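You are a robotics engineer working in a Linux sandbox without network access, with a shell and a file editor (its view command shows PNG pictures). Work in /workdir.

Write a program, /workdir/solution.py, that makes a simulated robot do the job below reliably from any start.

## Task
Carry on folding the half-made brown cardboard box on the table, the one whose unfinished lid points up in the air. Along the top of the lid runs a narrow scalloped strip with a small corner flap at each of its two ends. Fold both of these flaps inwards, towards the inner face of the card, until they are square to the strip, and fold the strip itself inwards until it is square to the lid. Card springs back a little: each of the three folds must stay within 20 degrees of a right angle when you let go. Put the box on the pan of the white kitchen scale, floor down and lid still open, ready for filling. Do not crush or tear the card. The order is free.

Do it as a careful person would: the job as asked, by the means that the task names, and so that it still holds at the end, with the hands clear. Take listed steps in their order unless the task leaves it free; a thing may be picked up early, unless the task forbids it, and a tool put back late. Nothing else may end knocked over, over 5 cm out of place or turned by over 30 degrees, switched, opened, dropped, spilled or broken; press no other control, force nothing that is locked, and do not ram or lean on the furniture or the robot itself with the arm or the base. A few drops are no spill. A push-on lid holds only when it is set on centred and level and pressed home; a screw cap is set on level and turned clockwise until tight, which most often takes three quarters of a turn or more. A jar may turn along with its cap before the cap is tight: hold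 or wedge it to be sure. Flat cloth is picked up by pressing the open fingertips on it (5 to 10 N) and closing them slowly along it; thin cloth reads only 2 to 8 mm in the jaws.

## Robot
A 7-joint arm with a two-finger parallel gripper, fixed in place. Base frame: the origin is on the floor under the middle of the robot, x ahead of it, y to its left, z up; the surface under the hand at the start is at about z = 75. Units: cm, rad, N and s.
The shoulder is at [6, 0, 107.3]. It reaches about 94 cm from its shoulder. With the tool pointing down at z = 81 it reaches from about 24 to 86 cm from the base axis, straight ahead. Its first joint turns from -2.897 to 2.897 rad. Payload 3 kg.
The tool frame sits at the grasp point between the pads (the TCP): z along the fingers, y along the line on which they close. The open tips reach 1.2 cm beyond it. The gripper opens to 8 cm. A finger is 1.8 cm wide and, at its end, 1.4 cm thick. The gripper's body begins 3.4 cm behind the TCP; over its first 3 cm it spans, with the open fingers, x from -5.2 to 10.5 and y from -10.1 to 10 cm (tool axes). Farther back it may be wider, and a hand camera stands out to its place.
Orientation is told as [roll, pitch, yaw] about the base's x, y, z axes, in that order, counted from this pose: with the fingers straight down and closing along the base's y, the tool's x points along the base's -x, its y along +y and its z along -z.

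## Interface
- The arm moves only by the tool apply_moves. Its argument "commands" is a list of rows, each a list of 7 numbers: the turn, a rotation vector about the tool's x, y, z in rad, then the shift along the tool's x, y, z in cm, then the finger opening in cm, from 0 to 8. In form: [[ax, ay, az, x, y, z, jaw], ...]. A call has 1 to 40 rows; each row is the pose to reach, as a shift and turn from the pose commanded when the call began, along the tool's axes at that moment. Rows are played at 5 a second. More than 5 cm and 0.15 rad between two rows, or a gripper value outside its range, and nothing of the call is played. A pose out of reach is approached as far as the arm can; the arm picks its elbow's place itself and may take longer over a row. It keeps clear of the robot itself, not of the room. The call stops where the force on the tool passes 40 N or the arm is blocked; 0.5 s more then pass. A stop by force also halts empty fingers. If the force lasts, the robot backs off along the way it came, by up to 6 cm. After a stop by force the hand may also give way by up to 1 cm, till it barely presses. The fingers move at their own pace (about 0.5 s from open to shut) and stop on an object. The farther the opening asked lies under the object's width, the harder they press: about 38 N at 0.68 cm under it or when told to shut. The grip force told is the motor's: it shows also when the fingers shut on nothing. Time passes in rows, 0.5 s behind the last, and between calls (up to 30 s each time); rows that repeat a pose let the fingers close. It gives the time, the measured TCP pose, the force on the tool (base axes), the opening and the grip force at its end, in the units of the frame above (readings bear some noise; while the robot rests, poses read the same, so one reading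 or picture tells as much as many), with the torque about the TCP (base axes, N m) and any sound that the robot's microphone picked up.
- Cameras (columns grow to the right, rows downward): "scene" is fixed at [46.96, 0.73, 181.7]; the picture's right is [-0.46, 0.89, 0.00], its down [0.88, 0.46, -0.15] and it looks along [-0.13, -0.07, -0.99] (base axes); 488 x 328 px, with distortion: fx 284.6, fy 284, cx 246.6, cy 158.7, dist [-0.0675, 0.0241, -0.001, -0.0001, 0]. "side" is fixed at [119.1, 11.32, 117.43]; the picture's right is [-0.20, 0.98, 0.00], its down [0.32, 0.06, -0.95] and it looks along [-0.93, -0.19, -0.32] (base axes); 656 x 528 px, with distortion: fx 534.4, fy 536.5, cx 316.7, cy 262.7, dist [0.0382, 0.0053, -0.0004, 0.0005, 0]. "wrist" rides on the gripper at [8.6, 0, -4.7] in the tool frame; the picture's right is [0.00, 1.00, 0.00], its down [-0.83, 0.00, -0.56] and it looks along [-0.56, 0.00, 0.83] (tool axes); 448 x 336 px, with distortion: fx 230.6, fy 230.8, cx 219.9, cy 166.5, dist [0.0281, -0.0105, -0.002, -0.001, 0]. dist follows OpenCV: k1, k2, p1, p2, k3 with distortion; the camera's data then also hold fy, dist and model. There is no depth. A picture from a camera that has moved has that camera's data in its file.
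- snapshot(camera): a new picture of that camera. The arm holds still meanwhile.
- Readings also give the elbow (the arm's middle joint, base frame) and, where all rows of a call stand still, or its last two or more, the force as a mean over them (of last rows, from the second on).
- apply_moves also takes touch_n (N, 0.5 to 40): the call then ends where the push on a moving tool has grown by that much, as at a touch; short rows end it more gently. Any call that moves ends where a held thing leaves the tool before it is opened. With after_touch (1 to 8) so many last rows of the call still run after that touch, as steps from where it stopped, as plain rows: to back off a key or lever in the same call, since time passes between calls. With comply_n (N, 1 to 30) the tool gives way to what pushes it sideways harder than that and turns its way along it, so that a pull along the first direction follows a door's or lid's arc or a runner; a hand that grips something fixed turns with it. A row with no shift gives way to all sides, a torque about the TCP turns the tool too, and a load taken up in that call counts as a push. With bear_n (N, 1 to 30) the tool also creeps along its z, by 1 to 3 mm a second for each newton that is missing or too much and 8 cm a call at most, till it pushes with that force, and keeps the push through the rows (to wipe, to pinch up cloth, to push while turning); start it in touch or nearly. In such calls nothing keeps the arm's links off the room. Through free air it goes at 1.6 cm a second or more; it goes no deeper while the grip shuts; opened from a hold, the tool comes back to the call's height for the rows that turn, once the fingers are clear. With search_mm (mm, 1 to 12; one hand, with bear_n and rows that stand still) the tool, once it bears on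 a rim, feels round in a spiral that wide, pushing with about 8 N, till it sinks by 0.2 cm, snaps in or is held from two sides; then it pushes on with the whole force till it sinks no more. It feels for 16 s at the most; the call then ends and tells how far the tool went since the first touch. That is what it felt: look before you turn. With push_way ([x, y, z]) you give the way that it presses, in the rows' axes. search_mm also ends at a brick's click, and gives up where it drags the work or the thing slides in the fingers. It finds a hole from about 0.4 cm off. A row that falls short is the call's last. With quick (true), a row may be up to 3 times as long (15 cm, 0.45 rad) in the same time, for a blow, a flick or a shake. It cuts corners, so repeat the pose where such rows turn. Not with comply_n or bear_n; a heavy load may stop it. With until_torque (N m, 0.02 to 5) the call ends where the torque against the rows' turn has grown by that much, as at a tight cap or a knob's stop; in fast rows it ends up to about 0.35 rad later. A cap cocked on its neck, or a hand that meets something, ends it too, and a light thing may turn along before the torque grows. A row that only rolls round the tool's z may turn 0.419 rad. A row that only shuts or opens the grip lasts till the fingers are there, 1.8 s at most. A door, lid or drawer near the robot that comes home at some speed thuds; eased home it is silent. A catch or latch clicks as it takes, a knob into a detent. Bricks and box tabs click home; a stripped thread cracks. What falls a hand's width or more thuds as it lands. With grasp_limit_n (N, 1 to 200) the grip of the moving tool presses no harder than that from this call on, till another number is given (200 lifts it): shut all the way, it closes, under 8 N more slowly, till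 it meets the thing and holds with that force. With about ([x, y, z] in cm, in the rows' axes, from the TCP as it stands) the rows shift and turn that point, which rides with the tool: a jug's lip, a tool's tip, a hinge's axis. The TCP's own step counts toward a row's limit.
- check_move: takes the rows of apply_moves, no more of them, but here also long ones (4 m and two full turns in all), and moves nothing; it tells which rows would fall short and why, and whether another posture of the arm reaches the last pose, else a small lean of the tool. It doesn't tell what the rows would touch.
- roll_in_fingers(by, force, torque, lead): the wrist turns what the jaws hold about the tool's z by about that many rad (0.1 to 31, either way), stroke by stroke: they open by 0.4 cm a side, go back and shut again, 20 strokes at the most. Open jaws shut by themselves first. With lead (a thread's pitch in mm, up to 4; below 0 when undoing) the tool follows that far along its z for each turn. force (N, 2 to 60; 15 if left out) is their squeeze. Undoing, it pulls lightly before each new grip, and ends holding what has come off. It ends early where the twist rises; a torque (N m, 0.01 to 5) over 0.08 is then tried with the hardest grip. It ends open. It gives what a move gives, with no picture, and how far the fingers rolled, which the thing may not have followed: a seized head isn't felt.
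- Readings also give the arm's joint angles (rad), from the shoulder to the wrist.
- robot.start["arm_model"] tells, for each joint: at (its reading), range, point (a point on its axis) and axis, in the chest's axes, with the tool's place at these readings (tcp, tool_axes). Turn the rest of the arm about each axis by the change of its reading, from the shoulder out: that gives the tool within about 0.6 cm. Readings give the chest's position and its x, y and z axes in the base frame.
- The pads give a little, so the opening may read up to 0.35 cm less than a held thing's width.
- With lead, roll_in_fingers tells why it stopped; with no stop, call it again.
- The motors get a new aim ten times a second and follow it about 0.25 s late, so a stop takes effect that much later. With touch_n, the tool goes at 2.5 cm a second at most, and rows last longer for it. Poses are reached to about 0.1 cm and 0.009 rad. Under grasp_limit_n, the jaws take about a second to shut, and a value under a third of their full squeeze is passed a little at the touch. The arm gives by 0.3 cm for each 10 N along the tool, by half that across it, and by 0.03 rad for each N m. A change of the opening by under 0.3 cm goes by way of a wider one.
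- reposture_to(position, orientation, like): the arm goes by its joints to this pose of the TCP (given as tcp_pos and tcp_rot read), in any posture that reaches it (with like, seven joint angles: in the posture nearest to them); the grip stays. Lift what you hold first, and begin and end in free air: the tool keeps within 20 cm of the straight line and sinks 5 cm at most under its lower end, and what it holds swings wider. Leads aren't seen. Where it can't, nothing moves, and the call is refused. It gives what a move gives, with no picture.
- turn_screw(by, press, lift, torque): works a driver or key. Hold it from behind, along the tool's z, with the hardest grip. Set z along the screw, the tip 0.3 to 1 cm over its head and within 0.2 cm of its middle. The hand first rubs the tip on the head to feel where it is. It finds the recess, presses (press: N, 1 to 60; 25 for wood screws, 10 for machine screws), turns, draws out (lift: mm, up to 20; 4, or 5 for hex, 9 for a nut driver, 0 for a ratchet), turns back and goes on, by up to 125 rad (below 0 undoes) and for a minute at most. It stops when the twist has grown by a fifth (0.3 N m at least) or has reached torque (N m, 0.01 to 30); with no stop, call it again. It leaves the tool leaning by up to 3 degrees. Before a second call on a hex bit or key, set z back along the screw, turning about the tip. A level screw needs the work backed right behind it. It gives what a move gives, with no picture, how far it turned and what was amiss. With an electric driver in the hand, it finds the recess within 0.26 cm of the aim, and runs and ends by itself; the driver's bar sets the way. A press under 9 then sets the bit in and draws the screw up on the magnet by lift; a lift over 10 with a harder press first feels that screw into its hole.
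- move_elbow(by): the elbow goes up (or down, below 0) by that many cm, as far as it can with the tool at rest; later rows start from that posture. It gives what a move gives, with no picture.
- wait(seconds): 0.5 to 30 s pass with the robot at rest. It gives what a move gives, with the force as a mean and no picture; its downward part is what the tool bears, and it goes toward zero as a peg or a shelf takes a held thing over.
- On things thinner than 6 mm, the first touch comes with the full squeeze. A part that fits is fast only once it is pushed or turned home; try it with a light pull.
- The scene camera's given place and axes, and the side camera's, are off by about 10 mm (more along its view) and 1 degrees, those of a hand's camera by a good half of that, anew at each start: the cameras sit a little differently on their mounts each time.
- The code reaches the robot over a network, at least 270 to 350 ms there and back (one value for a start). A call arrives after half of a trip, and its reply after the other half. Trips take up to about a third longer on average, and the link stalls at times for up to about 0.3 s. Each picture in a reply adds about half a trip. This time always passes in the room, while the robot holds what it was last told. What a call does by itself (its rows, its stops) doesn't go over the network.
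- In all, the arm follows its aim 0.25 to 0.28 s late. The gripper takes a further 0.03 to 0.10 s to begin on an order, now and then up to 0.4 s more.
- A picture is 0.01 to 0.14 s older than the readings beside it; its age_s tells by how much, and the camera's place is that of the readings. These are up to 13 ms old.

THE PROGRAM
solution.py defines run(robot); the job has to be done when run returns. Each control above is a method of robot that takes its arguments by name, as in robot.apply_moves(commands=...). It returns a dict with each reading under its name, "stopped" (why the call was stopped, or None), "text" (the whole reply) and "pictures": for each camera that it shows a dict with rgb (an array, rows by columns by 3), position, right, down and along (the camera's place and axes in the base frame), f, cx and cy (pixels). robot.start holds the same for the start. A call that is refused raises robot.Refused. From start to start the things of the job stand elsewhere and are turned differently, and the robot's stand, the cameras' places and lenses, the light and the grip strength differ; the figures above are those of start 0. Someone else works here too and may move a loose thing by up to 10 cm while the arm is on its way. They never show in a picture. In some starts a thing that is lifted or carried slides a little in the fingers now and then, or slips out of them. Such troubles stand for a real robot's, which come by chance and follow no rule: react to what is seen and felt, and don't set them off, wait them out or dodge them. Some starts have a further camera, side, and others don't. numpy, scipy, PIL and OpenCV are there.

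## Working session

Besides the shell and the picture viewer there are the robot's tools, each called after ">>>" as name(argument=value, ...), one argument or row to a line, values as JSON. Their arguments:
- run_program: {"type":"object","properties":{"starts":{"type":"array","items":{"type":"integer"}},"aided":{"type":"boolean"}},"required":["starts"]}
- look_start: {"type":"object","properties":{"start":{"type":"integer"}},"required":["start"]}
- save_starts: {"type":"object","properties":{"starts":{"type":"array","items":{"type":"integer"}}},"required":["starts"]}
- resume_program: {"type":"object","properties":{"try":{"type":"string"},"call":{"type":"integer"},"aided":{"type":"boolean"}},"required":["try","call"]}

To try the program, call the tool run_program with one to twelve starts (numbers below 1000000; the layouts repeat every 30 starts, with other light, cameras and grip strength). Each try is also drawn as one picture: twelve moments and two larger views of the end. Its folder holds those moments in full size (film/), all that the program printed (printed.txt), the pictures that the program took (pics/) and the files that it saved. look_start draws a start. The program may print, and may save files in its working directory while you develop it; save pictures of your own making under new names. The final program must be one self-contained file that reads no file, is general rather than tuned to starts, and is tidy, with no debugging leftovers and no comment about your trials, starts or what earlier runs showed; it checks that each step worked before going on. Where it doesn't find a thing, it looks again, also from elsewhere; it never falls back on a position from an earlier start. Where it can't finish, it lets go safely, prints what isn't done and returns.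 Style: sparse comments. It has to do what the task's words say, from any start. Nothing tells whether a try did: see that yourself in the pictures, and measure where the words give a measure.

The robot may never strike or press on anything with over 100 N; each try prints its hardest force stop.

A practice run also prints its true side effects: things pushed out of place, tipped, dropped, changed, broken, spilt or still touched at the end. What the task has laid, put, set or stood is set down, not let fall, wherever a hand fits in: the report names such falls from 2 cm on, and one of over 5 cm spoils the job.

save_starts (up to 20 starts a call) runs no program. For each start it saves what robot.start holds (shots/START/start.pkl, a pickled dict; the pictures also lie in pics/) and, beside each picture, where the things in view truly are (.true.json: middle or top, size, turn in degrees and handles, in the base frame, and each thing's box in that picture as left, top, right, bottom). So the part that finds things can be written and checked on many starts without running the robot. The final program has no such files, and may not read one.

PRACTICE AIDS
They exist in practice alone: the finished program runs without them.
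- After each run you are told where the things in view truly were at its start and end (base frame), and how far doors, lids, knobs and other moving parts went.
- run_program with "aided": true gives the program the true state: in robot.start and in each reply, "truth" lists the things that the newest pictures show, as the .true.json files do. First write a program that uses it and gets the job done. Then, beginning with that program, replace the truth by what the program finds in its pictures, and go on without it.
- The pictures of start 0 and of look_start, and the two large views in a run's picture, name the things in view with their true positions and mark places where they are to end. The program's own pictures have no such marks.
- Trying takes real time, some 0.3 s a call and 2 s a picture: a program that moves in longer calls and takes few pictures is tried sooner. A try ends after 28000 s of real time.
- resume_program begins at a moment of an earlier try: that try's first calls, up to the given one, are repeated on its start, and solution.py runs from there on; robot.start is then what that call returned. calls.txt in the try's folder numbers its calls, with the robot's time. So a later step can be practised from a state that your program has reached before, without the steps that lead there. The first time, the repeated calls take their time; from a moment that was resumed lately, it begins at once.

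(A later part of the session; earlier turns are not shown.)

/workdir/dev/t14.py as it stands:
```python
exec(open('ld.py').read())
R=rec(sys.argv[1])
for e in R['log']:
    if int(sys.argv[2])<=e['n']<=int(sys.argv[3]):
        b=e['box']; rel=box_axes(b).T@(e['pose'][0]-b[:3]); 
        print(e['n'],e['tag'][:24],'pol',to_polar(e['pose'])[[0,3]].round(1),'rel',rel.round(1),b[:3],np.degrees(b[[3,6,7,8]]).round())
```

>>> run_program(
  starts=[21,22,23,24,26,27,28,29],
  aided=true,
)

```text
start 21: the program ran to its end; ended at 238 s after 103 calls; force stops 0; side effects: none; picture: runs/047_start21/film.png
truly, at the start (base frame, cm): right lid corner flap middle [48.5, 37.6, 95.9], turned to 10.0 degrees (shut 90.0, open 0.0); left lid corner flap middle [28.5, 32.5, 95.9], turned to 10.0 degrees (shut 90.0, open 0.0); front lid skirt middle [38.4, 35.4, 96.0], turned to 30.0 degrees (shut 90.0, open 0.0); half-folded box middle [40.6, 26.9, 75.0], turned -76.0 degrees; kitchen scale pan top [37.5, 51.7, 76.8], turned -45.0 degrees; lid left locking tongue middle [28.0, 33.1, 92.2], turned to -0.0 degrees (shut 11.0, open 0.0); lid right locking tongue middle [48.6, 38.4, 92.2], turned to -0.0 degrees (shut 11.0, open 0.0); lid panel middle [38.5, 35.0, 88.0], turned to -0.0 degrees (shut 90.0, open 0.0); left lid skirt middle [28.3, 32.3, 87.5], turned to -0.0 degrees (shut 90.0, open 0.0); right lid skirt middle [48.7, 37.6, 87.5], turned to -0.0 degrees (shut 90.0, open 0.0); back left corner flap middle [32.1, 28.8, 78.8], turned to 93.0 degrees (shut 90.0, open 0.0); back wall middle [38.9, 33.3, 78.5], turned to 79.5 degrees (shut 90.0, open 0.0); kitchen scale tare button middle [34.1, 40.5, 76.9], slid to -0.0 (shut 0.0, open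 0.2); left wall middle [32.8, 24.9, 78.3], turned to 90.0 degrees (shut 90.0, open 0.0); front left locking tongue middle [34.2, 21.6, 79.6], turned to 25.0 degrees (shut 25.0, open 0.0); back right locking tongue middle [47.5, 32.3, 79.4], turned to -0.0 degrees (shut 25.0, open 0.0)
truly, at the end (base frame, cm): right lid corner flap middle [46.8, 48.9, 94.1], turned to 90.1 degrees (shut 90.0, open 0.0); left lid corner flap middle [35.4, 60.7, 94.1], turned to 89.9 degrees (shut 90.0, open 0.0); front lid skirt middle [41.3, 55.0, 96.3], turned to 82.1 degrees (shut 90.0, open 0.0); half-folded box middle [37.5, 51.3, 76.8], turned -136.0 degrees; kitchen scale pan top [37.5, 51.7, 76.8], turned -45.0 degrees; lid left locking tongue middle [35.4, 64.1, 94.1], turned to -0.0 degrees (shut 11.0, open 0.0); lid panel middle [42.8, 56.5, 89.8], turned to 12.0 degrees (shut 90.0, open 0.0); lid right locking tongue middle [50.2, 48.8, 94.1], turned to -0.0 degrees (shut 11.0, open 0.0); left lid skirt middle [35.5, 64.1, 89.4], turned to -0.0 degrees (shut 90.0, open 0.0); right lid skirt middle [50.1, 48.9, 89.4], turned to -0.0 degrees (shut 90.0, open 0.0); front left locking tongue middle [29.8, 54.2, 81.4], turned to 25.0 degrees (shut 25.0, open 0.0); back left locking tongue middle [34.4, 59.5, 81.2], turned to -0.0 degrees (shut 25.0, open 0.0); front left corner flap middle [29.8, 54.8, 80.3], turned to 90.0 degrees (shut 90.0, open 0.0); front wall middle [33.2, 47.1, 80.3], turned to 90.0 degrees (shut 90.0, open 0.0); left wall middle [31.9, 57.1, 80.1], turned to 90.0 degrees (shut 90.0, open 0.0); back left corner flap middle [35.1, 59.7, 80.7], turned to 93.0 degrees (shut 90.0, open 0.0)
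truly, parts that move: right lid corner flap turns from 90 (shut) to 0 (open) degrees: 10 at the start, 10 to 90.9 on the way, 90.1 at the end; left lid corner flap turns from 90 (shut) to 0 (open) degrees: 10 at the start, 9.9 to 89.9 on the way, 89.9 at the end; front lid skirt turns from 90 (shut) to 0 (open) degrees: 30 at the start, 26.1 to 90.3 on the way, 82.1 at the end; lid left locking tongue turns from 11 (shut) to 0 (open) degrees: -0 at the start, -0 to -0 on the way, -0 at the end; lid right locking tongue turns from 11 (shut) to 0 (open) degrees: -0 at the start, -0 to -0 on the way, -0 at the end; lid panel turns from 90 (shut) to 0 (open) degrees: -0 at the start, -0 to 21.3 on the way, 12 at the end; left lid skirt turns from 90 (shut) to 0 (open) degrees: -0 at the start, -0 to -0 on the way, -0 at the end; right lid skirt turns from 90 (shut) to 0 (open) degrees: -0 at the start, -0 to -0 on the way, -0 at the end
S 6 -10 0 30 10 9 err 0.1 1 m 0.86
S 21 -3 4 31 10 11 err 0.1 1 m 0.86
S 43 -11 4 27 10 89 err 0.1 2 m 0.85
S 61 -10 3 28 90 89 err 0.1 2 m 0.86
S 75 -12 13 83 89 89 err 0.1 1 m 0.87
  scale 81 0.5
  hover 92 True (0, [78.3, 78.5])
  down 94 82.66
S 103 -15 12 82 90 89 err 0.2 1 m 0.86
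Done: the three folds are square and the box stands on the scale.

start 22: the program ran to its end; ended at 235 s after 99 calls; force stops 0; side effects: none; picture: runs/047_start22/film.png
truly, at the start (base frame, cm): right lid corner flap middle [38.6, 14.3, 95.9], turned to 10.0 degrees (shut 90.0, open 0.0); left lid corner flap middle [58.4, 20.3, 95.9], turned to 10.0 degrees (shut 90.0, open 0.0); front lid skirt middle [48.6, 17.0, 96.0], turned to 30.0 degrees (shut 90.0, open 0.0); half-folded box middle [46.0, 25.4, 75.0], turned 107.0 degrees; kitchen scale pan top [34.5, 48.6, 76.8], turned -45.0 degrees; lid right locking tongue middle [38.5, 13.5, 92.2], turned to -0.0 degrees (shut 11.0, open 0.0); lid left locking tongue middle [58.9, 19.7, 92.2], turned to -0.0 degrees (shut 11.0, open 0.0); lid panel middle [48.5, 17.4, 88.0], turned to -0.0 degrees (shut 90.0, open 0.0); right lid skirt middle [38.4, 14.4, 87.5], turned to -0.0 degrees (shut 90.0, open 0.0); left lid skirt middle [58.5, 20.5, 87.5], turned to -0.0 degrees (shut 90.0, open 0.0); back wall middle [48.0, 19.0, 78.5], turned to 79.5 degrees (shut 90.0, open 0.0); back left locking tongue middle [54.7, 24.4, 79.4], turned to 0.0 degrees (shut 25.0, open 0.0); back right corner flap middle [39.8, 19.3, 78.8], turned to 93.0 degrees (shut 90.0, open 0.0); back left corner flap middle [54.5, 23.8, 78.8], turned to 93.0 degrees (shut 90.0, open 0.0); front right locking tongue middle [37.9, 26.6, 79.6], turned to 25.0 degrees (shut 25.0, open 0.0); right wall middle [38.4, 23.1, 78.3], turned to 90.0 degrees (shut 90.0, open 0.0)
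truly, at the end (base frame, cm): right lid corner flap middle [25.6, 51.4, 94.0], turned to 90.4 degrees (shut 90.0, open 0.0); left lid corner flap middle [37.1, 39.7, 94.0], turned to 89.7 degrees (shut 90.0, open 0.0); front lid skirt middle [31.2, 45.4, 96.2], turned to 81.9 degrees (shut 90.0, open 0.0); half-folded box middle [34.5, 48.7, 76.8], turned 44.0 degrees; kitchen scale pan top [34.5, 48.6, 76.8], turned -45.0 degrees; lid left locking tongue middle [37.0, 36.3, 94.1], turned to 0.0 degrees (shut 11.0, open 0.0); lid right locking tongue middle [22.1, 51.4, 94.1], turned to 0.0 degrees (shut 11.0, open 0.0); lid panel middle [29.4, 43.7, 89.8], turned to 14.6 degrees (shut 90.0, open 0.0); left lid skirt middle [36.8, 36.2, 89.4], turned to 0.0 degrees (shut 90.0, open 0.0); right lid skirt middle [22.0, 51.2, 89.4], turned to 0.0 degrees (shut 90.0, open 0.0); front left locking tongue middle [42.3, 45.8, 81.4], turned to 25.0 degrees (shut 25.0, open 0.0); front right locking tongue middle [31.8, 56.5, 81.4], turned to 25.0 degrees (shut 25.0, open 0.0); front wall middle [38.8, 52.9, 80.3], turned to 90.0 degrees (shut 90.0, open 0.0); back left locking tongue middle [37.6, 40.5, 81.2], turned to -0.0 degrees (shut 25.0, open 0.0); front left corner flap middle [42.2, 45.3, 80.3], turned to 90.0 degrees (shut 90.0, open 0.0); back left corner flap middle [37.0, 40.4, 80.7], turned to 93.0 degrees (shut 90.0, open 0.0)
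truly, parts that move: right lid corner flap turns from 90 (shut) to 0 (open) degrees: 10 at the start, 9.1 to 90.9 on the way, 90.4 at the end; left lid corner flap turns from 90 (shut) to 0 (open) degrees: 10 at the start, 10 to 89.7 on the way, 89.7 at the end; front lid skirt turns from 90 (shut) to 0 (open) degrees: 30 at the start, 30 to 90.7 on the way, 81.9 at the end; lid right locking tongue turns from 11 (shut) to 0 (open) degrees: -0 at the start, -0 to -0 on the way, 0 at the end; lid left locking tongue turns from 11 (shut) to 0 (open) degrees: -0 at the start, -0 to -0 on the way, 0 at the end; lid panel turns from 90 (shut) to 0 (open) degrees: -0 at the start, -0 to 23.6 on the way, 14.6 at the end; right lid skirt turns from 90 (shut) to 0 (open) degrees: -0 at the start, -0 to -0 on the way, 0 at the end; left lid skirt turns from 90 (shut) to 0 (open) degrees: -0 at the start, -0 to -0 on the way, 0 at the end
S 6 -11 0 29 10 10 err 0.1 1 m 0.82
S 21 -6 2 30 10 9 err 0.1 1 m 0.80
S 39 -7 3 30 10 89 err 0.1 1 m 0.78
S 57 -7 4 30 88 89 err 0.1 2 m 0.82
S 71 -13 16 82 88 93 err 0.1 2 m 0.90
  scale 77 0.1
  hover 88 True (1, [78.4, 78.7])
  down 90 82.47
S 99 -12 14 81 88 90 err 0.1 1 m 0.92
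Done: the three folds are square and the box stands on the scale.

start 23: the program ran to its end; ended at 242 s after 100 calls; force stops 0; side effects: none; picture: runs/047_start23/film.png
truly, at the start (base frame, cm): right lid corner flap middle [68.8, 23.5, 95.9], turned to 10.0 degrees (shut 90.0, open 0.0); left lid corner flap middle [50.1, 14.6, 95.9], turned to 10.0 degrees (shut 90.0, open 0.0); front lid skirt middle [59.3, 19.4, 96.0], turned to 30.0 degrees (shut 90.0, open 0.0); half-folded box middle [63.1, 11.5, 75.0], turned -64.0 degrees; kitchen scale pan top [44.5, 51.5, 76.8], turned -45.0 degrees; lid left locking tongue middle [49.5, 15.2, 92.2], turned to -0.0 degrees (shut 11.0, open 0.0); left lid skirt middle [50.0, 14.4, 87.5], turned to -0.0 degrees (shut 90.0, open 0.0); lid panel middle [59.5, 19.0, 88.0], turned to -0.0 degrees (shut 90.0, open 0.0); lid right locking tongue middle [68.7, 24.3, 92.2], turned to -0.0 degrees (shut 11.0, open 0.0); back left locking tongue middle [54.3, 11.2, 79.4], turned to 0.0 degrees (shut 25.0, open 0.0); back left corner flap middle [54.4, 11.7, 78.8], turned to 93.0 degrees (shut 90.0, open 0.0); front left locking tongue middle [57.9, 5.1, 79.6], turned to 25.0 degrees (shut 25.0, open 0.0); left wall middle [55.9, 8.0, 78.3], turned to 90.0 degrees (shut 90.0, open 0.0); front left corner flap middle [57.3, 5.3, 78.5], turned to 90.0 degrees (shut 90.0, open 0.0); right lid skirt middle [69.0, 23.5, 87.5], turned to -0.0 degrees (shut 90.0, open 0.0); back wall middle [60.2, 17.4, 78.5], turned to 79.5 degrees (shut 90.0, open 0.0)
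truly, at the end (base frame, cm): right lid corner flap middle [53.5, 48.4, 94.0], turned to 90.5 degrees (shut 90.0, open 0.0); left lid corner flap middle [42.3, 60.4, 94.0], turned to 89.7 degrees (shut 90.0, open 0.0); front lid skirt middle [48.1, 54.6, 96.2], turned to 81.7 degrees (shut 90.0, open 0.0); half-folded box middle [44.7, 51.4, 76.8], turned -137.0 degrees; kitchen scale pan top [44.5, 51.5, 76.8], turned -45.0 degrees; lid right locking tongue middle [57.0, 48.3, 94.1], turned to 0.0 degrees (shut 11.0, open 0.0); lid left locking tongue middle [42.5, 63.8, 94.1], turned to 0.0 degrees (shut 11.0, open 0.0); lid panel middle [49.9, 56.2, 89.9], turned to 13.5 degrees (shut 90.0, open 0.0); right lid skirt middle [57.1, 48.5, 89.4], turned to -0.0 degrees (shut 90.0, open 0.0); left lid skirt middle [42.7, 63.9, 89.4], turned to 0.0 degrees (shut 90.0, open 0.0); back right locking tongue middle [52.8, 48.0, 81.2], turned to 0.0 degrees (shut 25.0, open 0.0); back wall middle [49.6, 56.0, 80.3], turned to 79.2 degrees (shut 90.0, open 0.0); back right corner flap middle [52.9, 48.5, 80.6], turned to 93.1 degrees (shut 90.0, open 0.0); front right locking tongue middle [47.3, 43.6, 81.4], turned to 25.0 degrees (shut 25.0, open 0.0); back left corner flap middle [42.4, 59.8, 80.6], turned to 93.0 degrees (shut 90.0, open 0.0); front left locking tongue middle [37.1, 54.5, 81.4], turned to 25.0 degrees (shut 25.0, open 0.0)
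truly, parts that move: right lid corner flap turns from 90 (shut) to 0 (open) degrees: 10 at the start, 10 to 90.7 on the way, 90.5 at the end; left lid corner flap turns from 90 (shut) to 0 (open) degrees: 10 at the start, 10 to 90.6 on the way, 89.7 at the end; front lid skirt turns from 90 (shut) to 0 (open) degrees: 30 at the start, 28.3 to 91.2 on the way, 81.7 at the end; lid left locking tongue turns from 11 (shut) to 0 (open) degrees: -0 at the start, -0 to -0 on the way, 0 at the end; left lid skirt turns from 90 (shut) to 0 (open) degrees: -0 at the start, -0 to -0 on the way, 0 at the end; lid panel turns from 90 (shut) to 0 (open) degrees: -0 at the start, -0 to 22.1 on the way, 13.5 at the end; lid right locking tongue turns from 11 (shut) to 0 (open) degrees: -0 at the start, -0 to -0 on the way, 0 at the end; back left locking tongue turns from 25 (shut) to 0 (open) degrees: 0 at the start, 0 to 0 on the way, -0 at the end
S 6 -10 -1 29 9 9 err 0.2 1 m 0.87
S 21 -6 2 30 11 10 err 0.2 1 m 0.87
S 39 -6 2 30 11 89 err 0.2 1 m 0.88
S 57 -5 1 29 90 90 err 0.3 1 m 0.91
S 71 -11 14 82 90 90 err 0.2 2 m 0.91
  scale 77 0.2
  hover 89 True (0, [78.4, 78.6])
  down 91 82.63
S 100 -11 13 81 90 89 err 0.1 1 m 0.85
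Done: the three folds are square and the box stands on the scale.

start 24: the program ran to its end; ended at 257 s after 109 calls; force stops 0; side effects: none; picture: runs/047_start24/film.png
truly, at the start (base frame, cm): right lid corner flap middle [43.8, 24.3, 95.9], turned to 10.0 degrees (shut 90.0, open 0.0); left lid corner flap middle [35.4, 5.4, 95.9], turned to 10.0 degrees (shut 90.0, open 0.0); front lid skirt middle [39.3, 15.0, 96.0], turned to 30.0 degrees (shut 90.0, open 0.0); half-folded box middle [47.3, 11.4, 75.0], turned -24.0 degrees; kitchen scale pan top [37.7, 62.5, 76.8], turned -45.0 degrees; kitchen scale tare button middle [34.2, 51.2, 76.9], slid to -0.0 (shut 0.0, open 0.2); lid right locking tongue middle [43.2, 24.8, 92.2], turned to -0.0 degrees (shut 11.0, open 0.0); kitchen scale middle [36.4, 61.2, 75.9], turned -45.0 degrees; right lid skirt middle [44.0, 24.4, 87.5], turned to -0.0 degrees (shut 90.0, open 0.0)
truly, at the end (base frame, cm): right lid corner flap middle [40.4, 71.8, 94.1], turned to 89.1 degrees (shut 90.0, open 0.0); left lid corner flap middle [28.7, 60.2, 94.1], turned to 89.8 degrees (shut 90.0, open 0.0); front lid skirt middle [34.3, 66.2, 96.3], turned to 81.2 degrees (shut 90.0, open 0.0); half-folded box middle [37.8, 62.7, 76.8], turned -45.0 degrees; kitchen scale pan top [37.7, 62.5, 76.8], turned -45.0 degrees; lid left locking tongue middle [25.3, 60.3, 94.1], turned to 0.0 degrees (shut 11.0, open 0.0); lid right locking tongue middle [40.3, 75.3, 94.1], turned to 0.0 degrees (shut 11.0, open 0.0); lid panel middle [32.7, 67.9, 89.9], turned to 12.4 degrees (shut 90.0, open 0.0); left lid skirt middle [25.3, 60.4, 89.4], turned to 0.0 degrees (shut 90.0, open 0.0); right lid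 skirt middle [40.2, 75.3, 89.4], turned to 0.0 degrees (shut 90.0, open 0.0); back left locking tongue middle [29.7, 59.6, 81.2], turned to -0.0 degrees (shut 25.0, open 0.0); front left locking tongue middle [35.0, 55.0, 81.4], turned to 25.0 degrees (shut 25.0, open 0.0); front right locking tongue middle [45.6, 65.5, 81.4], turned to 25.0 degrees (shut 25.0, open 0.0); back wall middle [33.1, 67.5, 80.3], turned to 78.9 degrees (shut 90.0, open 0.0); back left corner flap middle [29.5, 60.2, 80.6], turned to 93.0 degrees (shut 90.0, open 0.0); back right corner flap middle [40.4, 71.0, 80.6], turned to 93.0 degrees (shut 90.0, open 0.0)
truly, parts that move: right lid corner flap turns from 90 (shut) to 0 (open) degrees: 10 at the start, 10 to 90 on the way, 89.1 at the end; left lid corner flap turns from 90 (shut) to 0 (open) degrees: 10 at the start, 10 to 89.9 on the way, 89.8 at the end; front lid skirt turns from 90 (shut) to 0 (open) degrees: 30 at the start, 29.2 to 91.2 on the way, 81.2 at the end; kitchen scale tare button slides from 0 (shut) to 2 (open) mm: -0 at the start, -0 to -0 on the way, -0 at the end; lid right locking tongue turns from 11 (shut) to 0 (open) degrees: -0 at the start, -0 to -0 on the way, 0 at the end; right lid skirt turns from 90 (shut) to 0 (open) degrees: -0 at the start, -0 to -0 on the way, 0 at the end; lid panel turns from 90 (shut) to 0 (open) degrees: -0 at the start, -0 to 21.8 on the way, 12.4 at the end; lid left locking tongue turns from 11 (shut) to 0 (open) degrees: -0 at the start, -0 to -0 on the way, 0 at the end
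S 7 -10 -1 29 10 10 err 0.1 1 m 0.81
S 22 -4 3 29 10 10 err 0.1 1 m 0.85
S 40 -4 2 31 11 89 err 0.2 1 m 0.84
S 58 -6 5 30 89 89 err 0.1 1 m 0.89
S 72 -11 13 84 89 89 err 0.1 1 m 0.89
  scale 78 0.2
  hover 94 True (0, [78.1, 78.3])
  down 100 82.71
S 109 -11 11 82 89 89 err 0.1 1 m 0.82
Done: the three folds are square and the box stands on the scale.

start 26: the program ran to its end; ended at 280 s after 118 calls; force stops 0; side effects: none; picture: runs/047_start26/film.png
truly, at the start (base frame, cm): right lid corner flap middle [61.3, 9.0, 95.9], turned to 10.0 degrees (shut 90.0, open 0.0); left lid corner flap middle [78.0, 21.3, 95.9], turned to 10.0 degrees (shut 90.0, open 0.0); front lid skirt middle [69.9, 14.8, 96.0], turned to 30.0 degrees (shut 90.0, open 0.0); half-folded box middle [64.6, 21.9, 75.0], turned 127.0 degrees; kitchen scale pan top [43.6, 57.7, 76.8], turned -45.0 degrees; kitchen scale tare button middle [40.1, 46.5, 76.9], slid to -0.0 (shut 0.0, open 0.2); front right locking tongue middle [56.6, 20.3, 79.6], turned to 25.0 degrees (shut 25.0, open 0.0); kitchen scale middle [42.3, 56.4, 75.9], turned -45.0 degrees; front right corner flap middle [56.5, 19.7, 78.5], turned to 90.0 degrees (shut 90.0, open 0.0); front wall middle [61.1, 26.7, 78.5], turned to 90.0 degrees (shut 90.0, open 0.0); lid right locking tongue middle [61.5, 8.2, 92.2], turned to -0.0 degrees (shut 11.0, open 0.0); right wall middle [58.2, 17.2, 78.3], turned to 90.0 degrees (shut 90.0, open 0.0); right lid skirt middle [61.1, 9.0, 87.5], turned to -0.0 degrees (shut 90.0, open 0.0)
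truly, at the end (base frame, cm): right lid corner flap middle [51.9, 54.6, 94.1], turned to 89.9 degrees (shut 90.0, open 0.0); left lid corner flap middle [40.4, 66.3, 94.1], turned to 90.1 degrees (shut 90.0, open 0.0); front lid skirt middle [46.3, 60.7, 96.2], turned to 79.5 degrees (shut 90.0, open 0.0); half-folded box middle [43.5, 57.8, 76.8], turned -136.0 degrees; kitchen scale pan top [43.6, 57.7, 76.8], turned -45.0 degrees; lid left locking tongue middle [40.5, 69.8, 94.2], turned to -0.0 degrees (shut 11.0, open 0.0); lid panel middle [48.2, 62.5, 89.9], turned to 13.3 degrees (shut 90.0, open 0.0); lid right locking tongue middle [55.4, 54.7, 94.2], turned to -0.0 degrees (shut 11.0, open 0.0); left lid skirt middle [40.8, 70.0, 89.4], turned to -0.1 degrees (shut 90.0, open 0.0); right lid skirt middle [55.6, 55.0, 89.4], turned to -0.1 degrees (shut 90.0, open 0.0); front left locking tongue middle [35.7, 60.7, 81.4], turned to 25.0 degrees (shut 25.0, open 0.0); front wall middle [39.2, 53.6, 80.3], turned to 90.0 degrees (shut 90.0, open 0.0); front left corner flap middle [35.8, 61.3, 80.3], turned to 90.0 degrees (shut 90.0, open 0.0); back left locking tongue middle [40.4, 66.0, 81.2], turned to -0.0 degrees (shut 25.0, open 0.0); front right locking tongue middle [46.2, 50.1, 81.4], turned to 25.0 degrees (shut 25.0, open 0.0); left wall middle [37.9, 63.5, 80.1], turned to 90.0 degrees (shut 90.0, open 0.0)
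truly, parts that move: right lid corner flap turns from 90 (shut) to 0 (open) degrees: 10 at the start, 10 to 90.7 on the way, 89.9 at the end; left lid corner flap turns from 90 (shut) to 0 (open) degrees: 10 at the start, 10 to 91.3 on the way, 90.1 at the end; front lid skirt turns from 90 (shut) to 0 (open) degrees: 30 at the start, 29.1 to 90.5 on the way, 79.5 at the end; kitchen scale tare button slides from 0 (shut) to 2 (open) mm: -0 at the start, -0 to -0 on the way, -0 at the end; front right locking tongue turns from 25 (shut) to 0 (open) degrees: 25 at the start, 25 to 25 on the way, 25 at the end; front right corner flap turns from 90 (shut) to 0 (open) degrees: 90 at the start, 90 to 90 on the way, 90 at the end; front wall turns from 90 (shut) to 0 (open) degrees: 90 at the start, 89.8 to 90.1 on the way, 90 at the end; lid right locking tongue turns from 11 (shut) to 0 (open) degrees: -0 at the start, -0 to -0 on the way, -0 at the end
S 6 -10 0 30 11 10 err 0.1 1 m 0.84
S 21 -6 6 29 10 10 err 0.1 1 m 0.78
S 39 -4 3 30 10 90 err 0.2 1 m 0.80
S 57 -6 2 29 91 90 err 0.1 1 m 0.78
S 71 -12 17 83 90 89 err 0.1 1 m 0.86
  scale 77 0.1
  hover 89 True (1, [76.8, 77.1])
  down 94 84.08
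S 103 -19 7 80 89 89 err 0.0 1 m 0.87
S 118 -9 13 79 90 89 err 0.1 1 m 0.84
Done: the three folds are square and the box stands on the scale.

start 27: the program ran to its end; ended at 307 s after 133 calls; force stops 0; side effects: none; picture: runs/047_start27/film.png
truly, at the start (base frame, cm): right lid corner flap middle [49.5, 2.4, 95.9], turned to 10.0 degrees (shut 90.0, open 0.0); left lid corner flap middle [58.1, 21.2, 95.9], turned to 10.0 degrees (shut 90.0, open 0.0); front lid skirt middle [54.1, 11.6, 96.0], turned to 30.0 degrees (shut 90.0, open 0.0); half-folded box middle [46.1, 15.3, 75.0], turned 156.0 degrees; kitchen scale pan top [32.1, 46.2, 76.8], turned -45.0 degrees; lid right locking tongue middle [50.0, 1.8, 92.2], turned to -0.0 degrees (shut 11.0, open 0.0); lid panel middle [53.7, 11.8, 88.0], turned to -0.0 degrees (shut 90.0, open 0.0); lid left locking tongue middle [58.9, 21.1, 92.2], turned to -0.0 degrees (shut 11.0, open 0.0); right lid skirt middle [49.3, 2.2, 87.5], turned to -0.0 degrees (shut 90.0, open 0.0); left lid skirt middle [58.0, 21.4, 87.5], turned to -0.0 degrees (shut 90.0, open 0.0); back right locking tongue middle [46.0, 6.5, 79.4], turned to -0.0 degrees (shut 25.0, open 0.0); back right corner flap middle [46.5, 6.6, 78.8], turned to 93.0 degrees (shut 90.0, open 0.0); front right locking tongue middle [39.8, 9.9, 79.6], turned to 25.0 degrees (shut 25.0, open 0.0); right wall middle [42.8, 8.0, 78.3], turned to 90.0 degrees (shut 90.0, open 0.0); back wall middle [52.1, 12.5, 78.5], turned to 79.5 degrees (shut 90.0, open 0.0); front right corner flap middle [40.1, 9.4, 78.5], turned to 90.0 degrees (shut 90.0, open 0.0)
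truly, at the end (base frame, cm): right lid corner flap middle [41.0, 43.9, 94.1], turned to 89.2 degrees (shut 90.0, open 0.0); left lid corner flap middle [29.2, 55.3, 94.1], turned to 90.0 degrees (shut 90.0, open 0.0); front lid skirt middle [35.2, 49.8, 96.2], turned to 82.0 degrees (shut 90.0, open 0.0); half-folded box middle [31.9, 46.3, 76.8], turned -134.0 degrees; kitchen scale pan top [32.1, 46.2, 76.8], turned -45.0 degrees; lid left locking tongue middle [29.1, 58.8, 94.1], turned to 0.0 degrees (shut 11.0, open 0.0); lid panel middle [36.9, 51.5, 89.9], turned to 13.2 degrees (shut 90.0, open 0.0); lid right locking tongue middle [44.4, 44.0, 94.1], turned to 0.0 degrees (shut 11.0, open 0.0); left lid skirt middle [29.3, 58.8, 89.4], turned to 0.0 degrees (shut 90.0, open 0.0); right lid skirt middle [44.4, 44.2, 89.4], turned to 0.0 degrees (shut 90.0, open 0.0); front left locking tongue middle [24.1, 49.0, 81.4], turned to 25.0 degrees (shut 25.0, open 0.0); back left locking tongue middle [28.6, 54.4, 81.2], turned to 0.0 degrees (shut 25.0, open 0.0); back left corner flap middle [29.2, 54.6, 80.6], turned to 93.0 degrees (shut 90.0, open 0.0); front left corner flap middle [24.1, 49.6, 80.3], turned to 90.0 degrees (shut 90.0, open 0.0); left wall middle [26.1, 51.9, 80.1], turned to 90.0 degrees (shut 90.0, open 0.0); front wall middle [27.7, 42.0, 80.3], turned to 90.0 degrees (shut 90.0, open 0.0)
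truly, parts that move: right lid corner flap turns from 90 (shut) to 0 (open) degrees: 10 at the start, 9 to 89.7 on the way, 89.2 at the end; left lid corner flap turns from 90 (shut) to 0 (open) degrees: 10 at the start, 10 to 90.6 on the way, 90 at the end; front lid skirt turns from 90 (shut) to 0 (open) degrees: 30 at the start, 30 to 91.3 on the way, 82 at the end; lid right locking tongue turns from 11 (shut) to 0 (open) degrees: -0 at the start, -0 to -0 on the way, 0 at the end; lid panel turns from 90 (shut) to 0 (open) degrees: -0 at the start, -0 to 22 on the way, 13.2 at the end; lid left locking tongue turns from 11 (shut) to 0 (open) degrees: -0 at the start, -0 to -0 on the way, 0 at the end; right lid skirt turns from 90 (shut) to 0 (open) degrees: -0 at the start, -0 to -0 on the way, 0 at the end; left lid skirt turns from 90 (shut) to 0 (open) degrees: -0 at the start, -0 to -0 on the way, 0 at the end
S 6 -11 0 30 9 10 err 0.0 1 m 0.86
S 21 -5 4 30 10 9 err 0.1 1 m 0.83
S 39 -5 3 30 10 88 err 0.0 1 m 0.86
S 61 -5 3 30 90 88 err 0.1 2 m 0.87
S 75 -12 3 35 89 88 err 0.0 2 m 0.89
S 90 -3 3 33 90 88 err 0.1 2 m 0.84
S 104 -11 14 83 89 88 err 0.1 2 m 0.85
  scale 111 0.1
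  hover 122 True (0, [78.3, 78.5])
  down 124 82.73
S 133 -12 13 80 89 88 err 0.1 2 m 0.91
Done: the three folds are square and the box stands on the scale.

start 28: the program ran to its end; ended at 903 s after 294 calls; force stops 0; side effects: half box tipped; picture: runs/047_start28/film.png
truly, at the start (base frame, cm): right lid corner flap middle [43.9, 15.9, 95.9], turned to 10.0 degrees (shut 90.0, open 0.0); left lid corner flap middle [56.7, -0.4, 95.9], turned to 10.0 degrees (shut 90.0, open 0.0); front lid skirt middle [50.0, 7.5, 96.0], turned to 30.0 degrees (shut 90.0, open 0.0); half-folded box middle [56.9, 12.9, 75.0], turned 38.0 degrees; kitchen scale pan top [36.9, 51.1, 76.8], turned -45.0 degrees; lid right locking tongue middle [43.1, 15.6, 92.2], turned to -0.0 degrees (shut 11.0, open 0.0); right lid skirt middle [43.9, 16.1, 87.5], turned to -0.0 degrees (shut 90.0, open 0.0); kitchen scale tare button middle [33.4, 39.8, 76.9], slid to -0.0 (shut 0.0, open 0.2)
truly, at the end (base frame, cm): right lid corner flap middle [25.9, 52.6, 79.9], turned to 89.6 degrees (shut 90.0, open 0.0); left lid corner flap middle [37.5, 41.0, 79.9], turned to 89.7 degrees (shut 90.0, open 0.0); front lid skirt middle [30.5, 45.5, 78.6], turned to 74.3 degrees (shut 90.0, open 0.0); half-folded box middle [42.5, 57.5, 81.7], turned 45.0 degrees; kitchen scale pan top [36.9, 51.1, 76.8], turned -45.0 degrees; back right corner flap middle [33.1, 59.0, 85.0], turned to 93.0 degrees (shut 90.0, open 0.0); back wall middle [40.3, 55.3, 84.0], turned to -142.8 degrees (shut 90.0, open 0.0); back right locking tongue middle [38.9, 65.3, 86.5], turned to -0.0 degrees (shut 25.0, open 0.0); back left corner flap middle [44.0, 48.1, 85.0], turned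 to 93.0 degrees (shut 90.0, open 0.0); back left locking tongue middle [50.2, 54.0, 86.5], turned to 0.0 degrees (shut 25.0, open 0.0); right wall middle [39.0, 65.4, 82.9], turned to 90.0 degrees (shut 90.0, open 0.0); lid panel middle [35.4, 50.5, 78.8], turned to 54.8 degrees (shut 90.0, open 0.0); right lid skirt middle [28.3, 58.3, 78.9], turned to -0.4 degrees (shut 90.0, open 0.0); left wall middle [50.3, 54.1, 82.9], turned to 90.6 degrees (shut 90.0, open 0.0); front right corner flap middle [40.0, 66.1, 80.1], turned to 90.0 degrees (shut 90.0, open 0.0); lid right locking tongue middle [25.1, 55.1, 77.4], turned to -0.4 degrees (shut 11.0, open 0.0)
truly, parts that move: right lid corner flap turns from 90 (shut) to 0 (open) degrees: 10 at the start, 10 to 90.5 on the way, 89.6 at the end; left lid corner flap turns from 90 (shut) to 0 (open) degrees: 10 at the start, 9.5 to 90.4 on the way, 89.7 at the end; front lid skirt turns from 90 (shut) to 0 (open) degrees: 30 at the start, 29.7 to 91.4 on the way, 74.3 at the end; lid right locking tongue turns from 11 (shut) to 0 (open) degrees: -0 at the start, -0.4 to -0 on the way, -0.4 at the end; right lid skirt turns from 90 (shut) to 0 (open) degrees: -0 at the start, -0.4 to 2.5 on the way, -0.4 at the end; kitchen scale tare button slides from 0 (shut) to 2 (open) mm: -0 at the start, -0 to -0 on the way, -0 at the end; lid panel turns from 90 (shut) to 0 (open) degrees: -0 at the start, -2.3 to 58 on the way, 54.8 at the end; lid left locking tongue turns from 11 (shut) to 0 (open) degrees: -0 at the start, -0.4 to -0 on the way, -0.4 at the end
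S 6 -10 0 28 10 9 err 0.0 2 m 0.87
S 21 -4 3 30 10 10 err 0.1 0 m 0.82
  pinch 32 0.03
Looking again, as the fingers shut on nothing.
S 42 -4 3 30 9 11 err 0.2 1 m 0.84
S 60 -4 3 30 9 90 err 0.1 1 m 0.85
S 78 -5 3 29 90 90 err 0.1 1 m 0.88
S 92 -13 14 83 89 90 err 0.1 2 m 0.84
  scale 98 0.2
  hover 110 True (0, [78.4, 78.6])
  down 112 82.74
S 127 -95 -8 77 90 89 err 0.1 2 m 0.75
  # moved 136 apply_moves t 339.5 [46.3 61.3 84.2 36.9 51.1 76.8] -> [42.5 57.5 81.7 36.9 51.1 76.8] tcp [37.53, 51.89, 99.0]
Stopping, as the box can't be made out.
Not done: raising the lid, which has fallen back.

start 29: the program ran to its end; ended at 240 s after 108 calls; force stops 0; side effects: none; picture: runs/047_start29/film.png
truly, at the start (base frame, cm): right lid corner flap middle [22.8, 43.7, 95.9], turned to 10.0 degrees (shut 90.0, open 0.0); left lid corner flap middle [31.8, 25.1, 95.9], turned to 10.0 degrees (shut 90.0, open 0.0); front lid skirt middle [26.9, 34.3, 96.0], turned to 30.0 degrees (shut 90.0, open 0.0); half-folded box middle [34.9, 38.1, 75.0], turned 26.0 degrees; kitchen scale pan top [46.9, 60.3, 76.8], turned -45.0 degrees; lid left locking tongue middle [31.2, 24.5, 92.2], turned to -0.0 degrees (shut 11.0, open 0.0); left lid skirt middle [32.0, 25.0, 87.5], turned to -0.0 degrees (shut 90.0, open 0.0); lid panel middle [27.3, 34.4, 88.0], turned to -0.0 degrees (shut 90.0, open 0.0); lid right locking tongue middle [22.0, 43.7, 92.2], turned to -0.0 degrees (shut 11.0, open 0.0); front left locking tongue middle [41.3, 32.9, 79.6], turned to 25.0 degrees (shut 25.0, open 0.0); back left locking tongue middle [35.2, 29.4, 79.4], turned to 0.0 degrees (shut 25.0, open 0.0); back left corner flap middle [34.6, 29.5, 78.8], turned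 to 93.0 degrees (shut 90.0, open 0.0); front left corner flap middle [41.0, 32.4, 78.5], turned to 90.0 degrees (shut 90.0, open 0.0); left wall middle [38.4, 30.9, 78.3], turned to 90.0 degrees (shut 90.0, open 0.0)
truly, at the end (base frame, cm): right lid corner flap middle [56.0, 57.8, 94.1], turned to 89.6 degrees (shut 90.0, open 0.0); left lid corner flap middle [44.5, 69.6, 94.1], turned to 90.4 degrees (shut 90.0, open 0.0); front lid skirt middle [50.4, 63.9, 96.2], turned to 81.2 degrees (shut 90.0, open 0.0); half-folded box middle [47.0, 60.5, 76.8], turned -136.0 degrees; kitchen scale pan top [46.9, 60.3, 76.8], turned -45.0 degrees; lid right locking tongue middle [59.4, 57.8, 94.1], turned to 0.0 degrees (shut 11.0, open 0.0); lid left locking tongue middle [44.6, 73.0, 94.1], turned to 0.0 degrees (shut 11.0, open 0.0); lid panel middle [52.1, 65.5, 89.8], turned to 13.5 degrees (shut 90.0, open 0.0); right lid skirt middle [59.5, 58.0, 89.4], turned to 0.0 degrees (shut 90.0, open 0.0); left lid skirt middle [44.8, 73.1, 89.4], turned to 0.0 degrees (shut 90.0, open 0.0); front right locking tongue middle [49.7, 52.8, 81.4], turned to 25.0 degrees (shut 25.0, open 0.0); back right corner flap middle [55.3, 57.9, 80.6], turned to 93.0 degrees (shut 90.0, open 0.0); front right corner flap middle [50.3, 52.8, 80.3], turned to 89.9 degrees (shut 90.0, open 0.0); right wall middle [52.6, 54.8, 80.1], turned to 90.0 degrees (shut 90.0, open 0.0); back wall middle [51.8, 65.2, 80.3], turned to 78.6 degrees (shut 90.0, open 0.0); front left locking tongue middle [39.3, 63.4, 81.4], turned to 25.0 degrees (shut 25.0, open 0.0)
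truly, parts that move: right lid corner flap turns from 90 (shut) to 0 (open) degrees: 10 at the start, 10 to 89.6 on the way, 89.6 at the end; left lid corner flap turns from 90 (shut) to 0 (open) degrees: 10 at the start, 10 to 90.7 on the way, 90.4 at the end; front lid skirt turns from 90 (shut) to 0 (open) degrees: 30 at the start, 25.1 to 90.3 on the way, 81.2 at the end; lid left locking tongue turns from 11 (shut) to 0 (open) degrees: -0 at the start, -0 to -0 on the way, 0 at the end; left lid skirt turns from 90 (shut) to 0 (open) degrees: -0 at the start, -0 to -0 on the way, 0 at the end; lid panel turns from 90 (shut) to 0 (open) degrees: -0 at the start, -0 to 22.2 on the way, 13.5 at the end; lid right locking tongue turns from 11 (shut) to 0 (open) degrees: -0 at the start, -0 to -0 on the way, 0 at the end; front left locking tongue turns from 25 (shut) to 0 (open) degrees: 25 at the start, 25 to 25 on the way, 25 at the end
S 6 -10 -1 29 10 10 err 0.1 1 m 0.78
S 21 -6 2 29 11 10 err 0.1 1 m 0.84
S 39 -10 2 28 11 88 err 0.1 1 m 0.77
S 57 -9 1 27 90 89 err 0.1 1 m 0.78
S 71 -11 14 84 90 89 err 0.1 1 m 0.86
  scale 77 0.3
  hover 93 True (0, [78.4, 78.6])
  down 99 82.87
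S 108 -12 13 81 91 88 err 0.2 1 m 0.85
Done: the three folds are square and the box stands on the scale.
```

View /workdir/runs/047_start28/film.png

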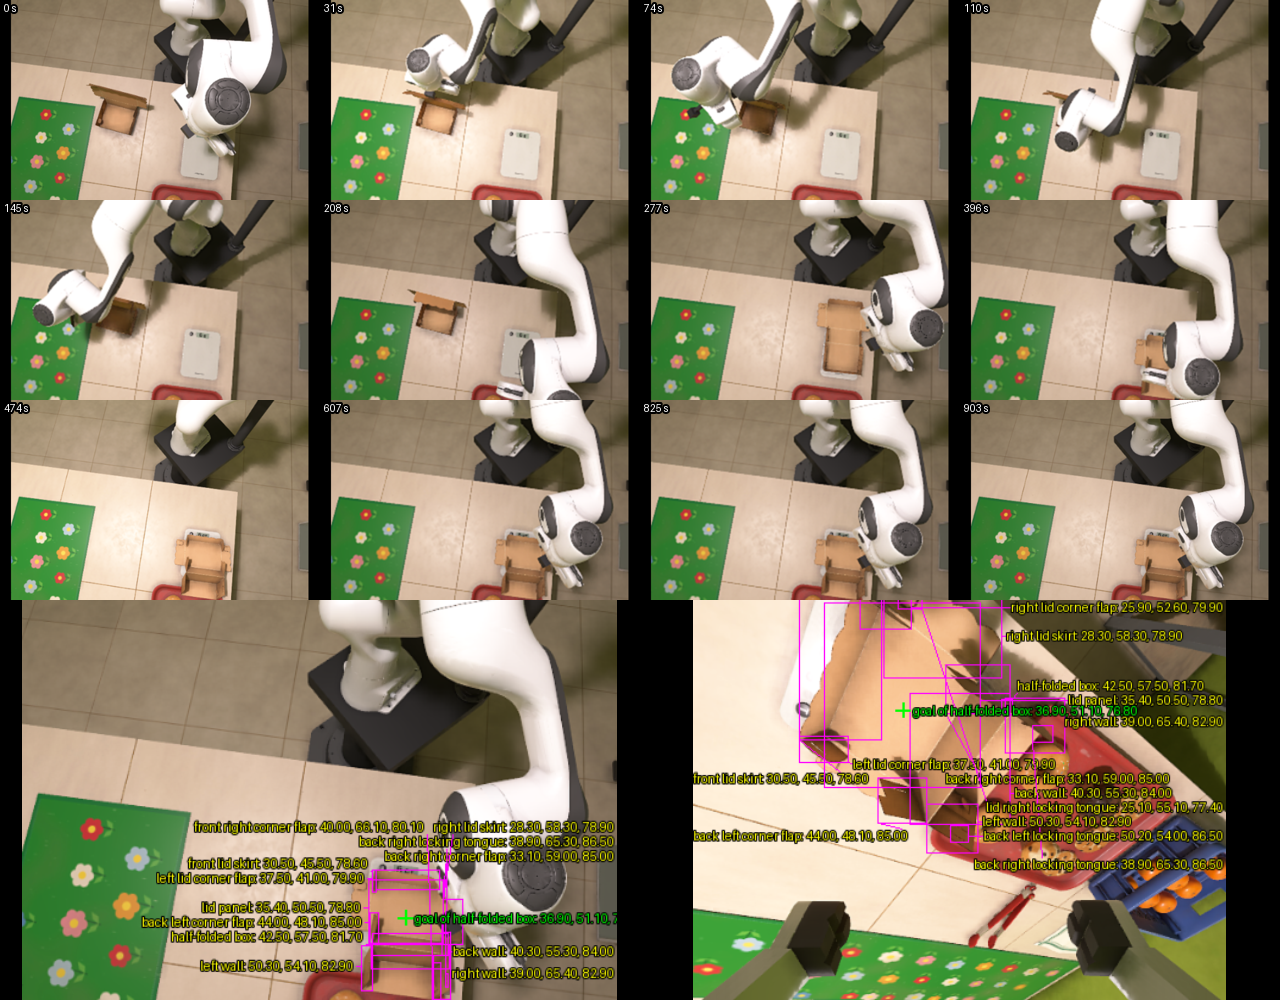

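```bash
cd /workdir/dev; python3 t14.py 047_start28 86 145; sed -n 98,140p ../runs/047_start28/calls.txt | tr '\n' ';'; python3 t14.py 047_start26 68 105
```

```text
88 look_round<survey<f pol [47.7 -1.3] rel [-3.1  5.4 35.3] [57.  13.1 75. ] [ 39. -13.  15.  84.]
90 look_round<survey<f pol [45.8  0.9] rel [-8.7 -1.9 35.3] [57.  13.1 75. ] [ 39. -13.  15.  84.]
92 look_round<survey<f pol [54.5  2.8] rel [ 0.1 -3.9 35.2] [57.  13.1 75. ] [ 39. -13.  15.  84.]
94 look_round<locate_scale< pol [68.7  2.9] rel [18.3 40.2 37.9] [57.  13.1 75. ] [ 39. -13.  15.  84.]
96 look_round<locate_scale< pol [50.7  1. ] rel [ 2.2 30.2 36.3] [57.  13.1 75. ] [ 39. -13.  15.  84.]
98 look_round<locate_scale< pol [54.8 -1.4] rel [-0.4 49.2 36.7] [57.  13.1 75. ] [ 39. -13.  15.  84.]
103 confirm_box<place<work pol [63.8 -1.2] rel [12.  -0.1 24.9] [57.  13.1 75. ] [ 39. -13.  15.  84.]
105 confirm_box<place<work pol [63.6 -1.2] rel [11.8  0.   9. ] [57.  13.1 75. ] [ 39. -13.  15.  84.]
110 scale_is_under<f<place pol [65.3 -1.8] rel [5.9 0.  5.9] [36.6 51.  78.5] [  46. -103.   15.   74.]
117 look_round<survey<f pol [53.8 -1.3] rel [-7.1  4.4 34.8] [36.6 50.9 77.3] [  46. -100.   15.   74.]
119 look_round<survey<f pol [51.9  0.9] rel [-6.7 -4.7 34.7] [36.6 50.9 77.3] [  46. -100.   15.   74.]
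121 look_round<survey<f pol [60.7  2.8] rel [ 1.4 -0.5 34.9] [36.6 50.9 77.3] [  46. -100.   15.   74.]
123 look_round<survey<f pol [52.3  2.8] rel [-7.2 -0.4 35.1] [36.6 50.9 77.3] [  46. -100.   15.   74.]
125 look_round<survey<f pol [43.5  0.9] rel [-15.1  -5.   35.2] [36.6 50.9 77.3] [  46. -100.   -2.   74.]
127 look_round<survey<f pol [45.5 -1.3] rel [-15.9   4.1  35.2] [36.6 50.9 77.3] [  46. -100.   -2.   74.]
131 confirm_box<raise_lid<wo pol [34.4  1.2] rel [-26.1  -0.2  11.8] [36.6 50.9 77.3] [  46. -100.   -2.   74.]
141 look_round<survey<f pol [64.2  2.8] rel [-3.6 -1.5 31.2] [42.5 57.5 81.7] [  45. -233.   55.   74.]
143 look_round<survey<f pol [55.5  0.9] rel [-11.7  -5.6  30.1] [42.5 57.5 81.7] [  45. -233.   55.   74.]
145 look_round<survey<f pol [57.5 -1.3] rel [-12.    3.4  30.4] [42.5 57.5 81.7] [  45. -233.   55.   74.]
98 218.1 s snapshot;99 220.2 s reposture_to;100 221.8 s reposture_to;101 223.1 s apply_moves;102 223.4 s check_move;103 223.7 s snapshot;104 231.2 s apply_moves;105 231.5 s snapshot;106 235.9 s apply_moves;107 241.7 s apply_moves;108 244.1 s apply_moves;109 262.5 s apply_moves;110 262.9 s snapshot;111 264.3 s apply_moves;112 267.6 s apply_moves;113 269.0 s apply_moves;114 272.8 s apply_moves;115 274.2 s apply_moves;116 276.4 s reposture_to;117 276.7 s snapshot;118 280.8 s reposture_to;119 281.1 s snapshot;120 284.9 s reposture_to;121 285.3 s snapshot;122 294.0 s reposture_to;123 294.4 s snapshot;124 298.1 s reposture_to;125 298.5 s snapshot;126 302.7 s reposture_to;127 303.0 s snapshot;128 309.4 s reposture_to;129 311.2 s apply_moves;130 311.5 s check_move;131 311.9 s snapshot;132 317.8 s apply_moves;133 323.0 s apply_moves;134 331.9 s apply_moves;135 338.3 s apply_moves;136 339.5 s apply_moves;137 341.0 s apply_moves;138 342.1 s apply_moves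;139 344.7 s reposture_to;140 346.4 s apply_moves;69 look_round<survey<f pol [56.9  0.9] rel [-5.1  7.8 34.5] [64.6 21.9 75. ] [126. -12.  17.  84.]
71 look_round<survey<f pol [58.7 -1.3] rel [ 2.7  3.3 34.6] [64.6 21.9 75. ] [126. -12.  17.  84.]
73 look_round<locate_scale< pol [60.3 -1.4] rel [48.6  9.1 35.6] [64.6 21.9 75. ] [126. -12.  17.  84.]
75 look_round<locate_scale< pol [56.3  0.9] rel [29.8  5.6 34.6] [64.6 21.9 75. ] [126. -12.  17.  84.]
77 look_round<locate_scale< pol [74.   2.9] rel [40.6 -9.7 39.1] [64.6 21.9 75. ] [126. -12.  17.  84.]
81 confirm_box<place<work pol [60.6  0.1] rel [11.9 -0.1 24.8] [64.6 21.9 75. ] [126. -12.  17.  84.]
83 confirm_box<place<work pol [60.3  0.1] rel [12.   0.1  9. ] [64.6 21.9 75. ] [126. -12.  17.  84.]
89 scale_is_under<f<place pol [63.1  1.3] rel [5.9 0.2 7.3] [43.4 57.8 76.9] [-136.  -22.   17.   80.]
99 look_round<survey<f pol [70.7  2.8] rel [-2.3  2.1 35.9] [43.5 57.8 76.8] [-136.  -19.    8.   80.]
101 look_round<survey<f pol [62.4  0.9] rel [ 5.4  5.9 33.2] [43.5 57.8 76.8] [-136.  -19.    8.   80.]
103 look_round<survey<f pol [64.2 -1.3] rel [ 5.7 -3.2 33.7] [43.5 57.8 76.8] [-136.  -19.    8.   80.]
```

```bash
cd /workdir/runs/047_start28; ls pics | sed -n 1,400p | tr '\n' ' ' | cut -c1-1500; echo; ls film; cat /workdir/dev/exp.py /workdir/dev/mkexp.py
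```

```text
000_scene.json 000_scene.png 000_side.json 000_side.png 000_wrist.json 000_wrist.png 002_wrist.json 002_wrist.png 005_wrist.json 005_wrist.png 007_wrist.json 007_wrist.png 012_wrist.json 012_wrist.png 022_wrist.json 022_wrist.png 025_wrist.json 025_wrist.png 027_wrist.json 027_wrist.png 032_wrist.json 032_wrist.png 034_wrist.json 034_wrist.png 048_wrist.json 048_wrist.png 051_wrist.json 051_wrist.png 053_wrist.json 053_wrist.png 058_wrist.json 058_wrist.png 060_wrist.json 060_wrist.png 071_wrist.json 071_wrist.png 073_wrist.json 073_wrist.png 076_wrist.json 076_wrist.png 081_wrist.json 081_wrist.png 083_wrist.json 083_wrist.png 094_wrist.json 094_wrist.png 096_wrist.json 096_wrist.png 098_wrist.json 098_wrist.png 103_wrist.json 103_wrist.png 110_wrist.json 110_wrist.png 113_wrist.json 113_wrist.png 115_wrist.json 115_wrist.png 118_wrist.json 118_wrist.png 120_wrist.json 120_wrist.png 122_wrist.json 122_wrist.png 128_wrist.json 128_wrist.png 130_wrist.json 130_wrist.png 137_wrist.json 137_wrist.png 144_wrist.json 144_wrist.png 147_wrist.json 147_wrist.png 149_wrist.json 149_wrist.png 152_wrist.json 152_wrist.png 154_wrist.json 154_wrist.png 156_wrist.json 156_wrist.png 161_wrist.json 161_wrist.png 172_wrist.json 172_wrist.png 175_wrist.json 175_wrist.png 177_wrist.json 177_wrist.png 178_scene.json 178_scene.png 180_wrist.json 180_wrist.png 182_wrist.json 182_wrist.png 184_wrist.json 184_wrist.png 187_wrist.json 187_wrist.png 189_wrist.json 189_wrist.png 191_wrist.json 191_wris

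00_0s.png
01_31s.png
02_74s.png
03_110s.png
04_145s.png
05_208s.png
06_277s.png
07_396s.png
08_474s.png
09_607s.png
10_825s.png
11_903s.png

_survey_plain = Job.survey
def _s(self):
    if self.box is None:
        self.robot.snapshot(camera='wrist')
        self.mount, self.mount_information = np.array([0.2657526064305392, 0.28428423468118513, -0.3109677904122836, -0.002187266989227277, -0.0004395081053571446, -0.0017060068131446492]), np.array([[1334.2796562811689, 211.6425564750439, 10.39345187630633, -4583.807695264572, 40324.562797204686, 5065.793168545523], [211.64255647504558, 961.339091037949, 179.1017737755623, -30934.92366778282, 5360.9526737002325, -216.93503812174325], [10.393451876306038, 179.1017737755624, 147.33761936983964, -7146.905580770057, 556.883295120896, 118.43690763479624], [-4583.807695264631, -30934.923667782834, -7146.905580770061, 1084142.3058858619, -125569.34251742394, 1997.7258330965], [40324.562797204635, 5360.952673700174, 556.883295120898, -125569.34251742209, 1281035.1638264253, 190629.12102918501], [5065.793168545496, -216.9350381217565, 118.43690763479479, 1997.7258330969057, 190629.12102918435, 51152.56902244924]])
        self.box = changed(self.robot.box(), [WALL, LID], deg([-12, 12]))
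    _survey_plain(self)
Job.survey = _s
exec(open('ld.py').read())
e=rec(sys.argv[1])['log'][-1]
open('exp.py','w').write(f'''
_survey_plain = Job.survey
def _s(self):
    if self.box is None:
        self.robot.snapshot(camera='wrist')
        self.mount, self.mount_information = np.array({e['mount'].tolist()}), np.array({e['MI'].tolist()})
        self.box = changed(self.robot.box(), [WALL, LID], deg([-12, 12]))
    _survey_plain(self)
Job.survey = _s
''')
```

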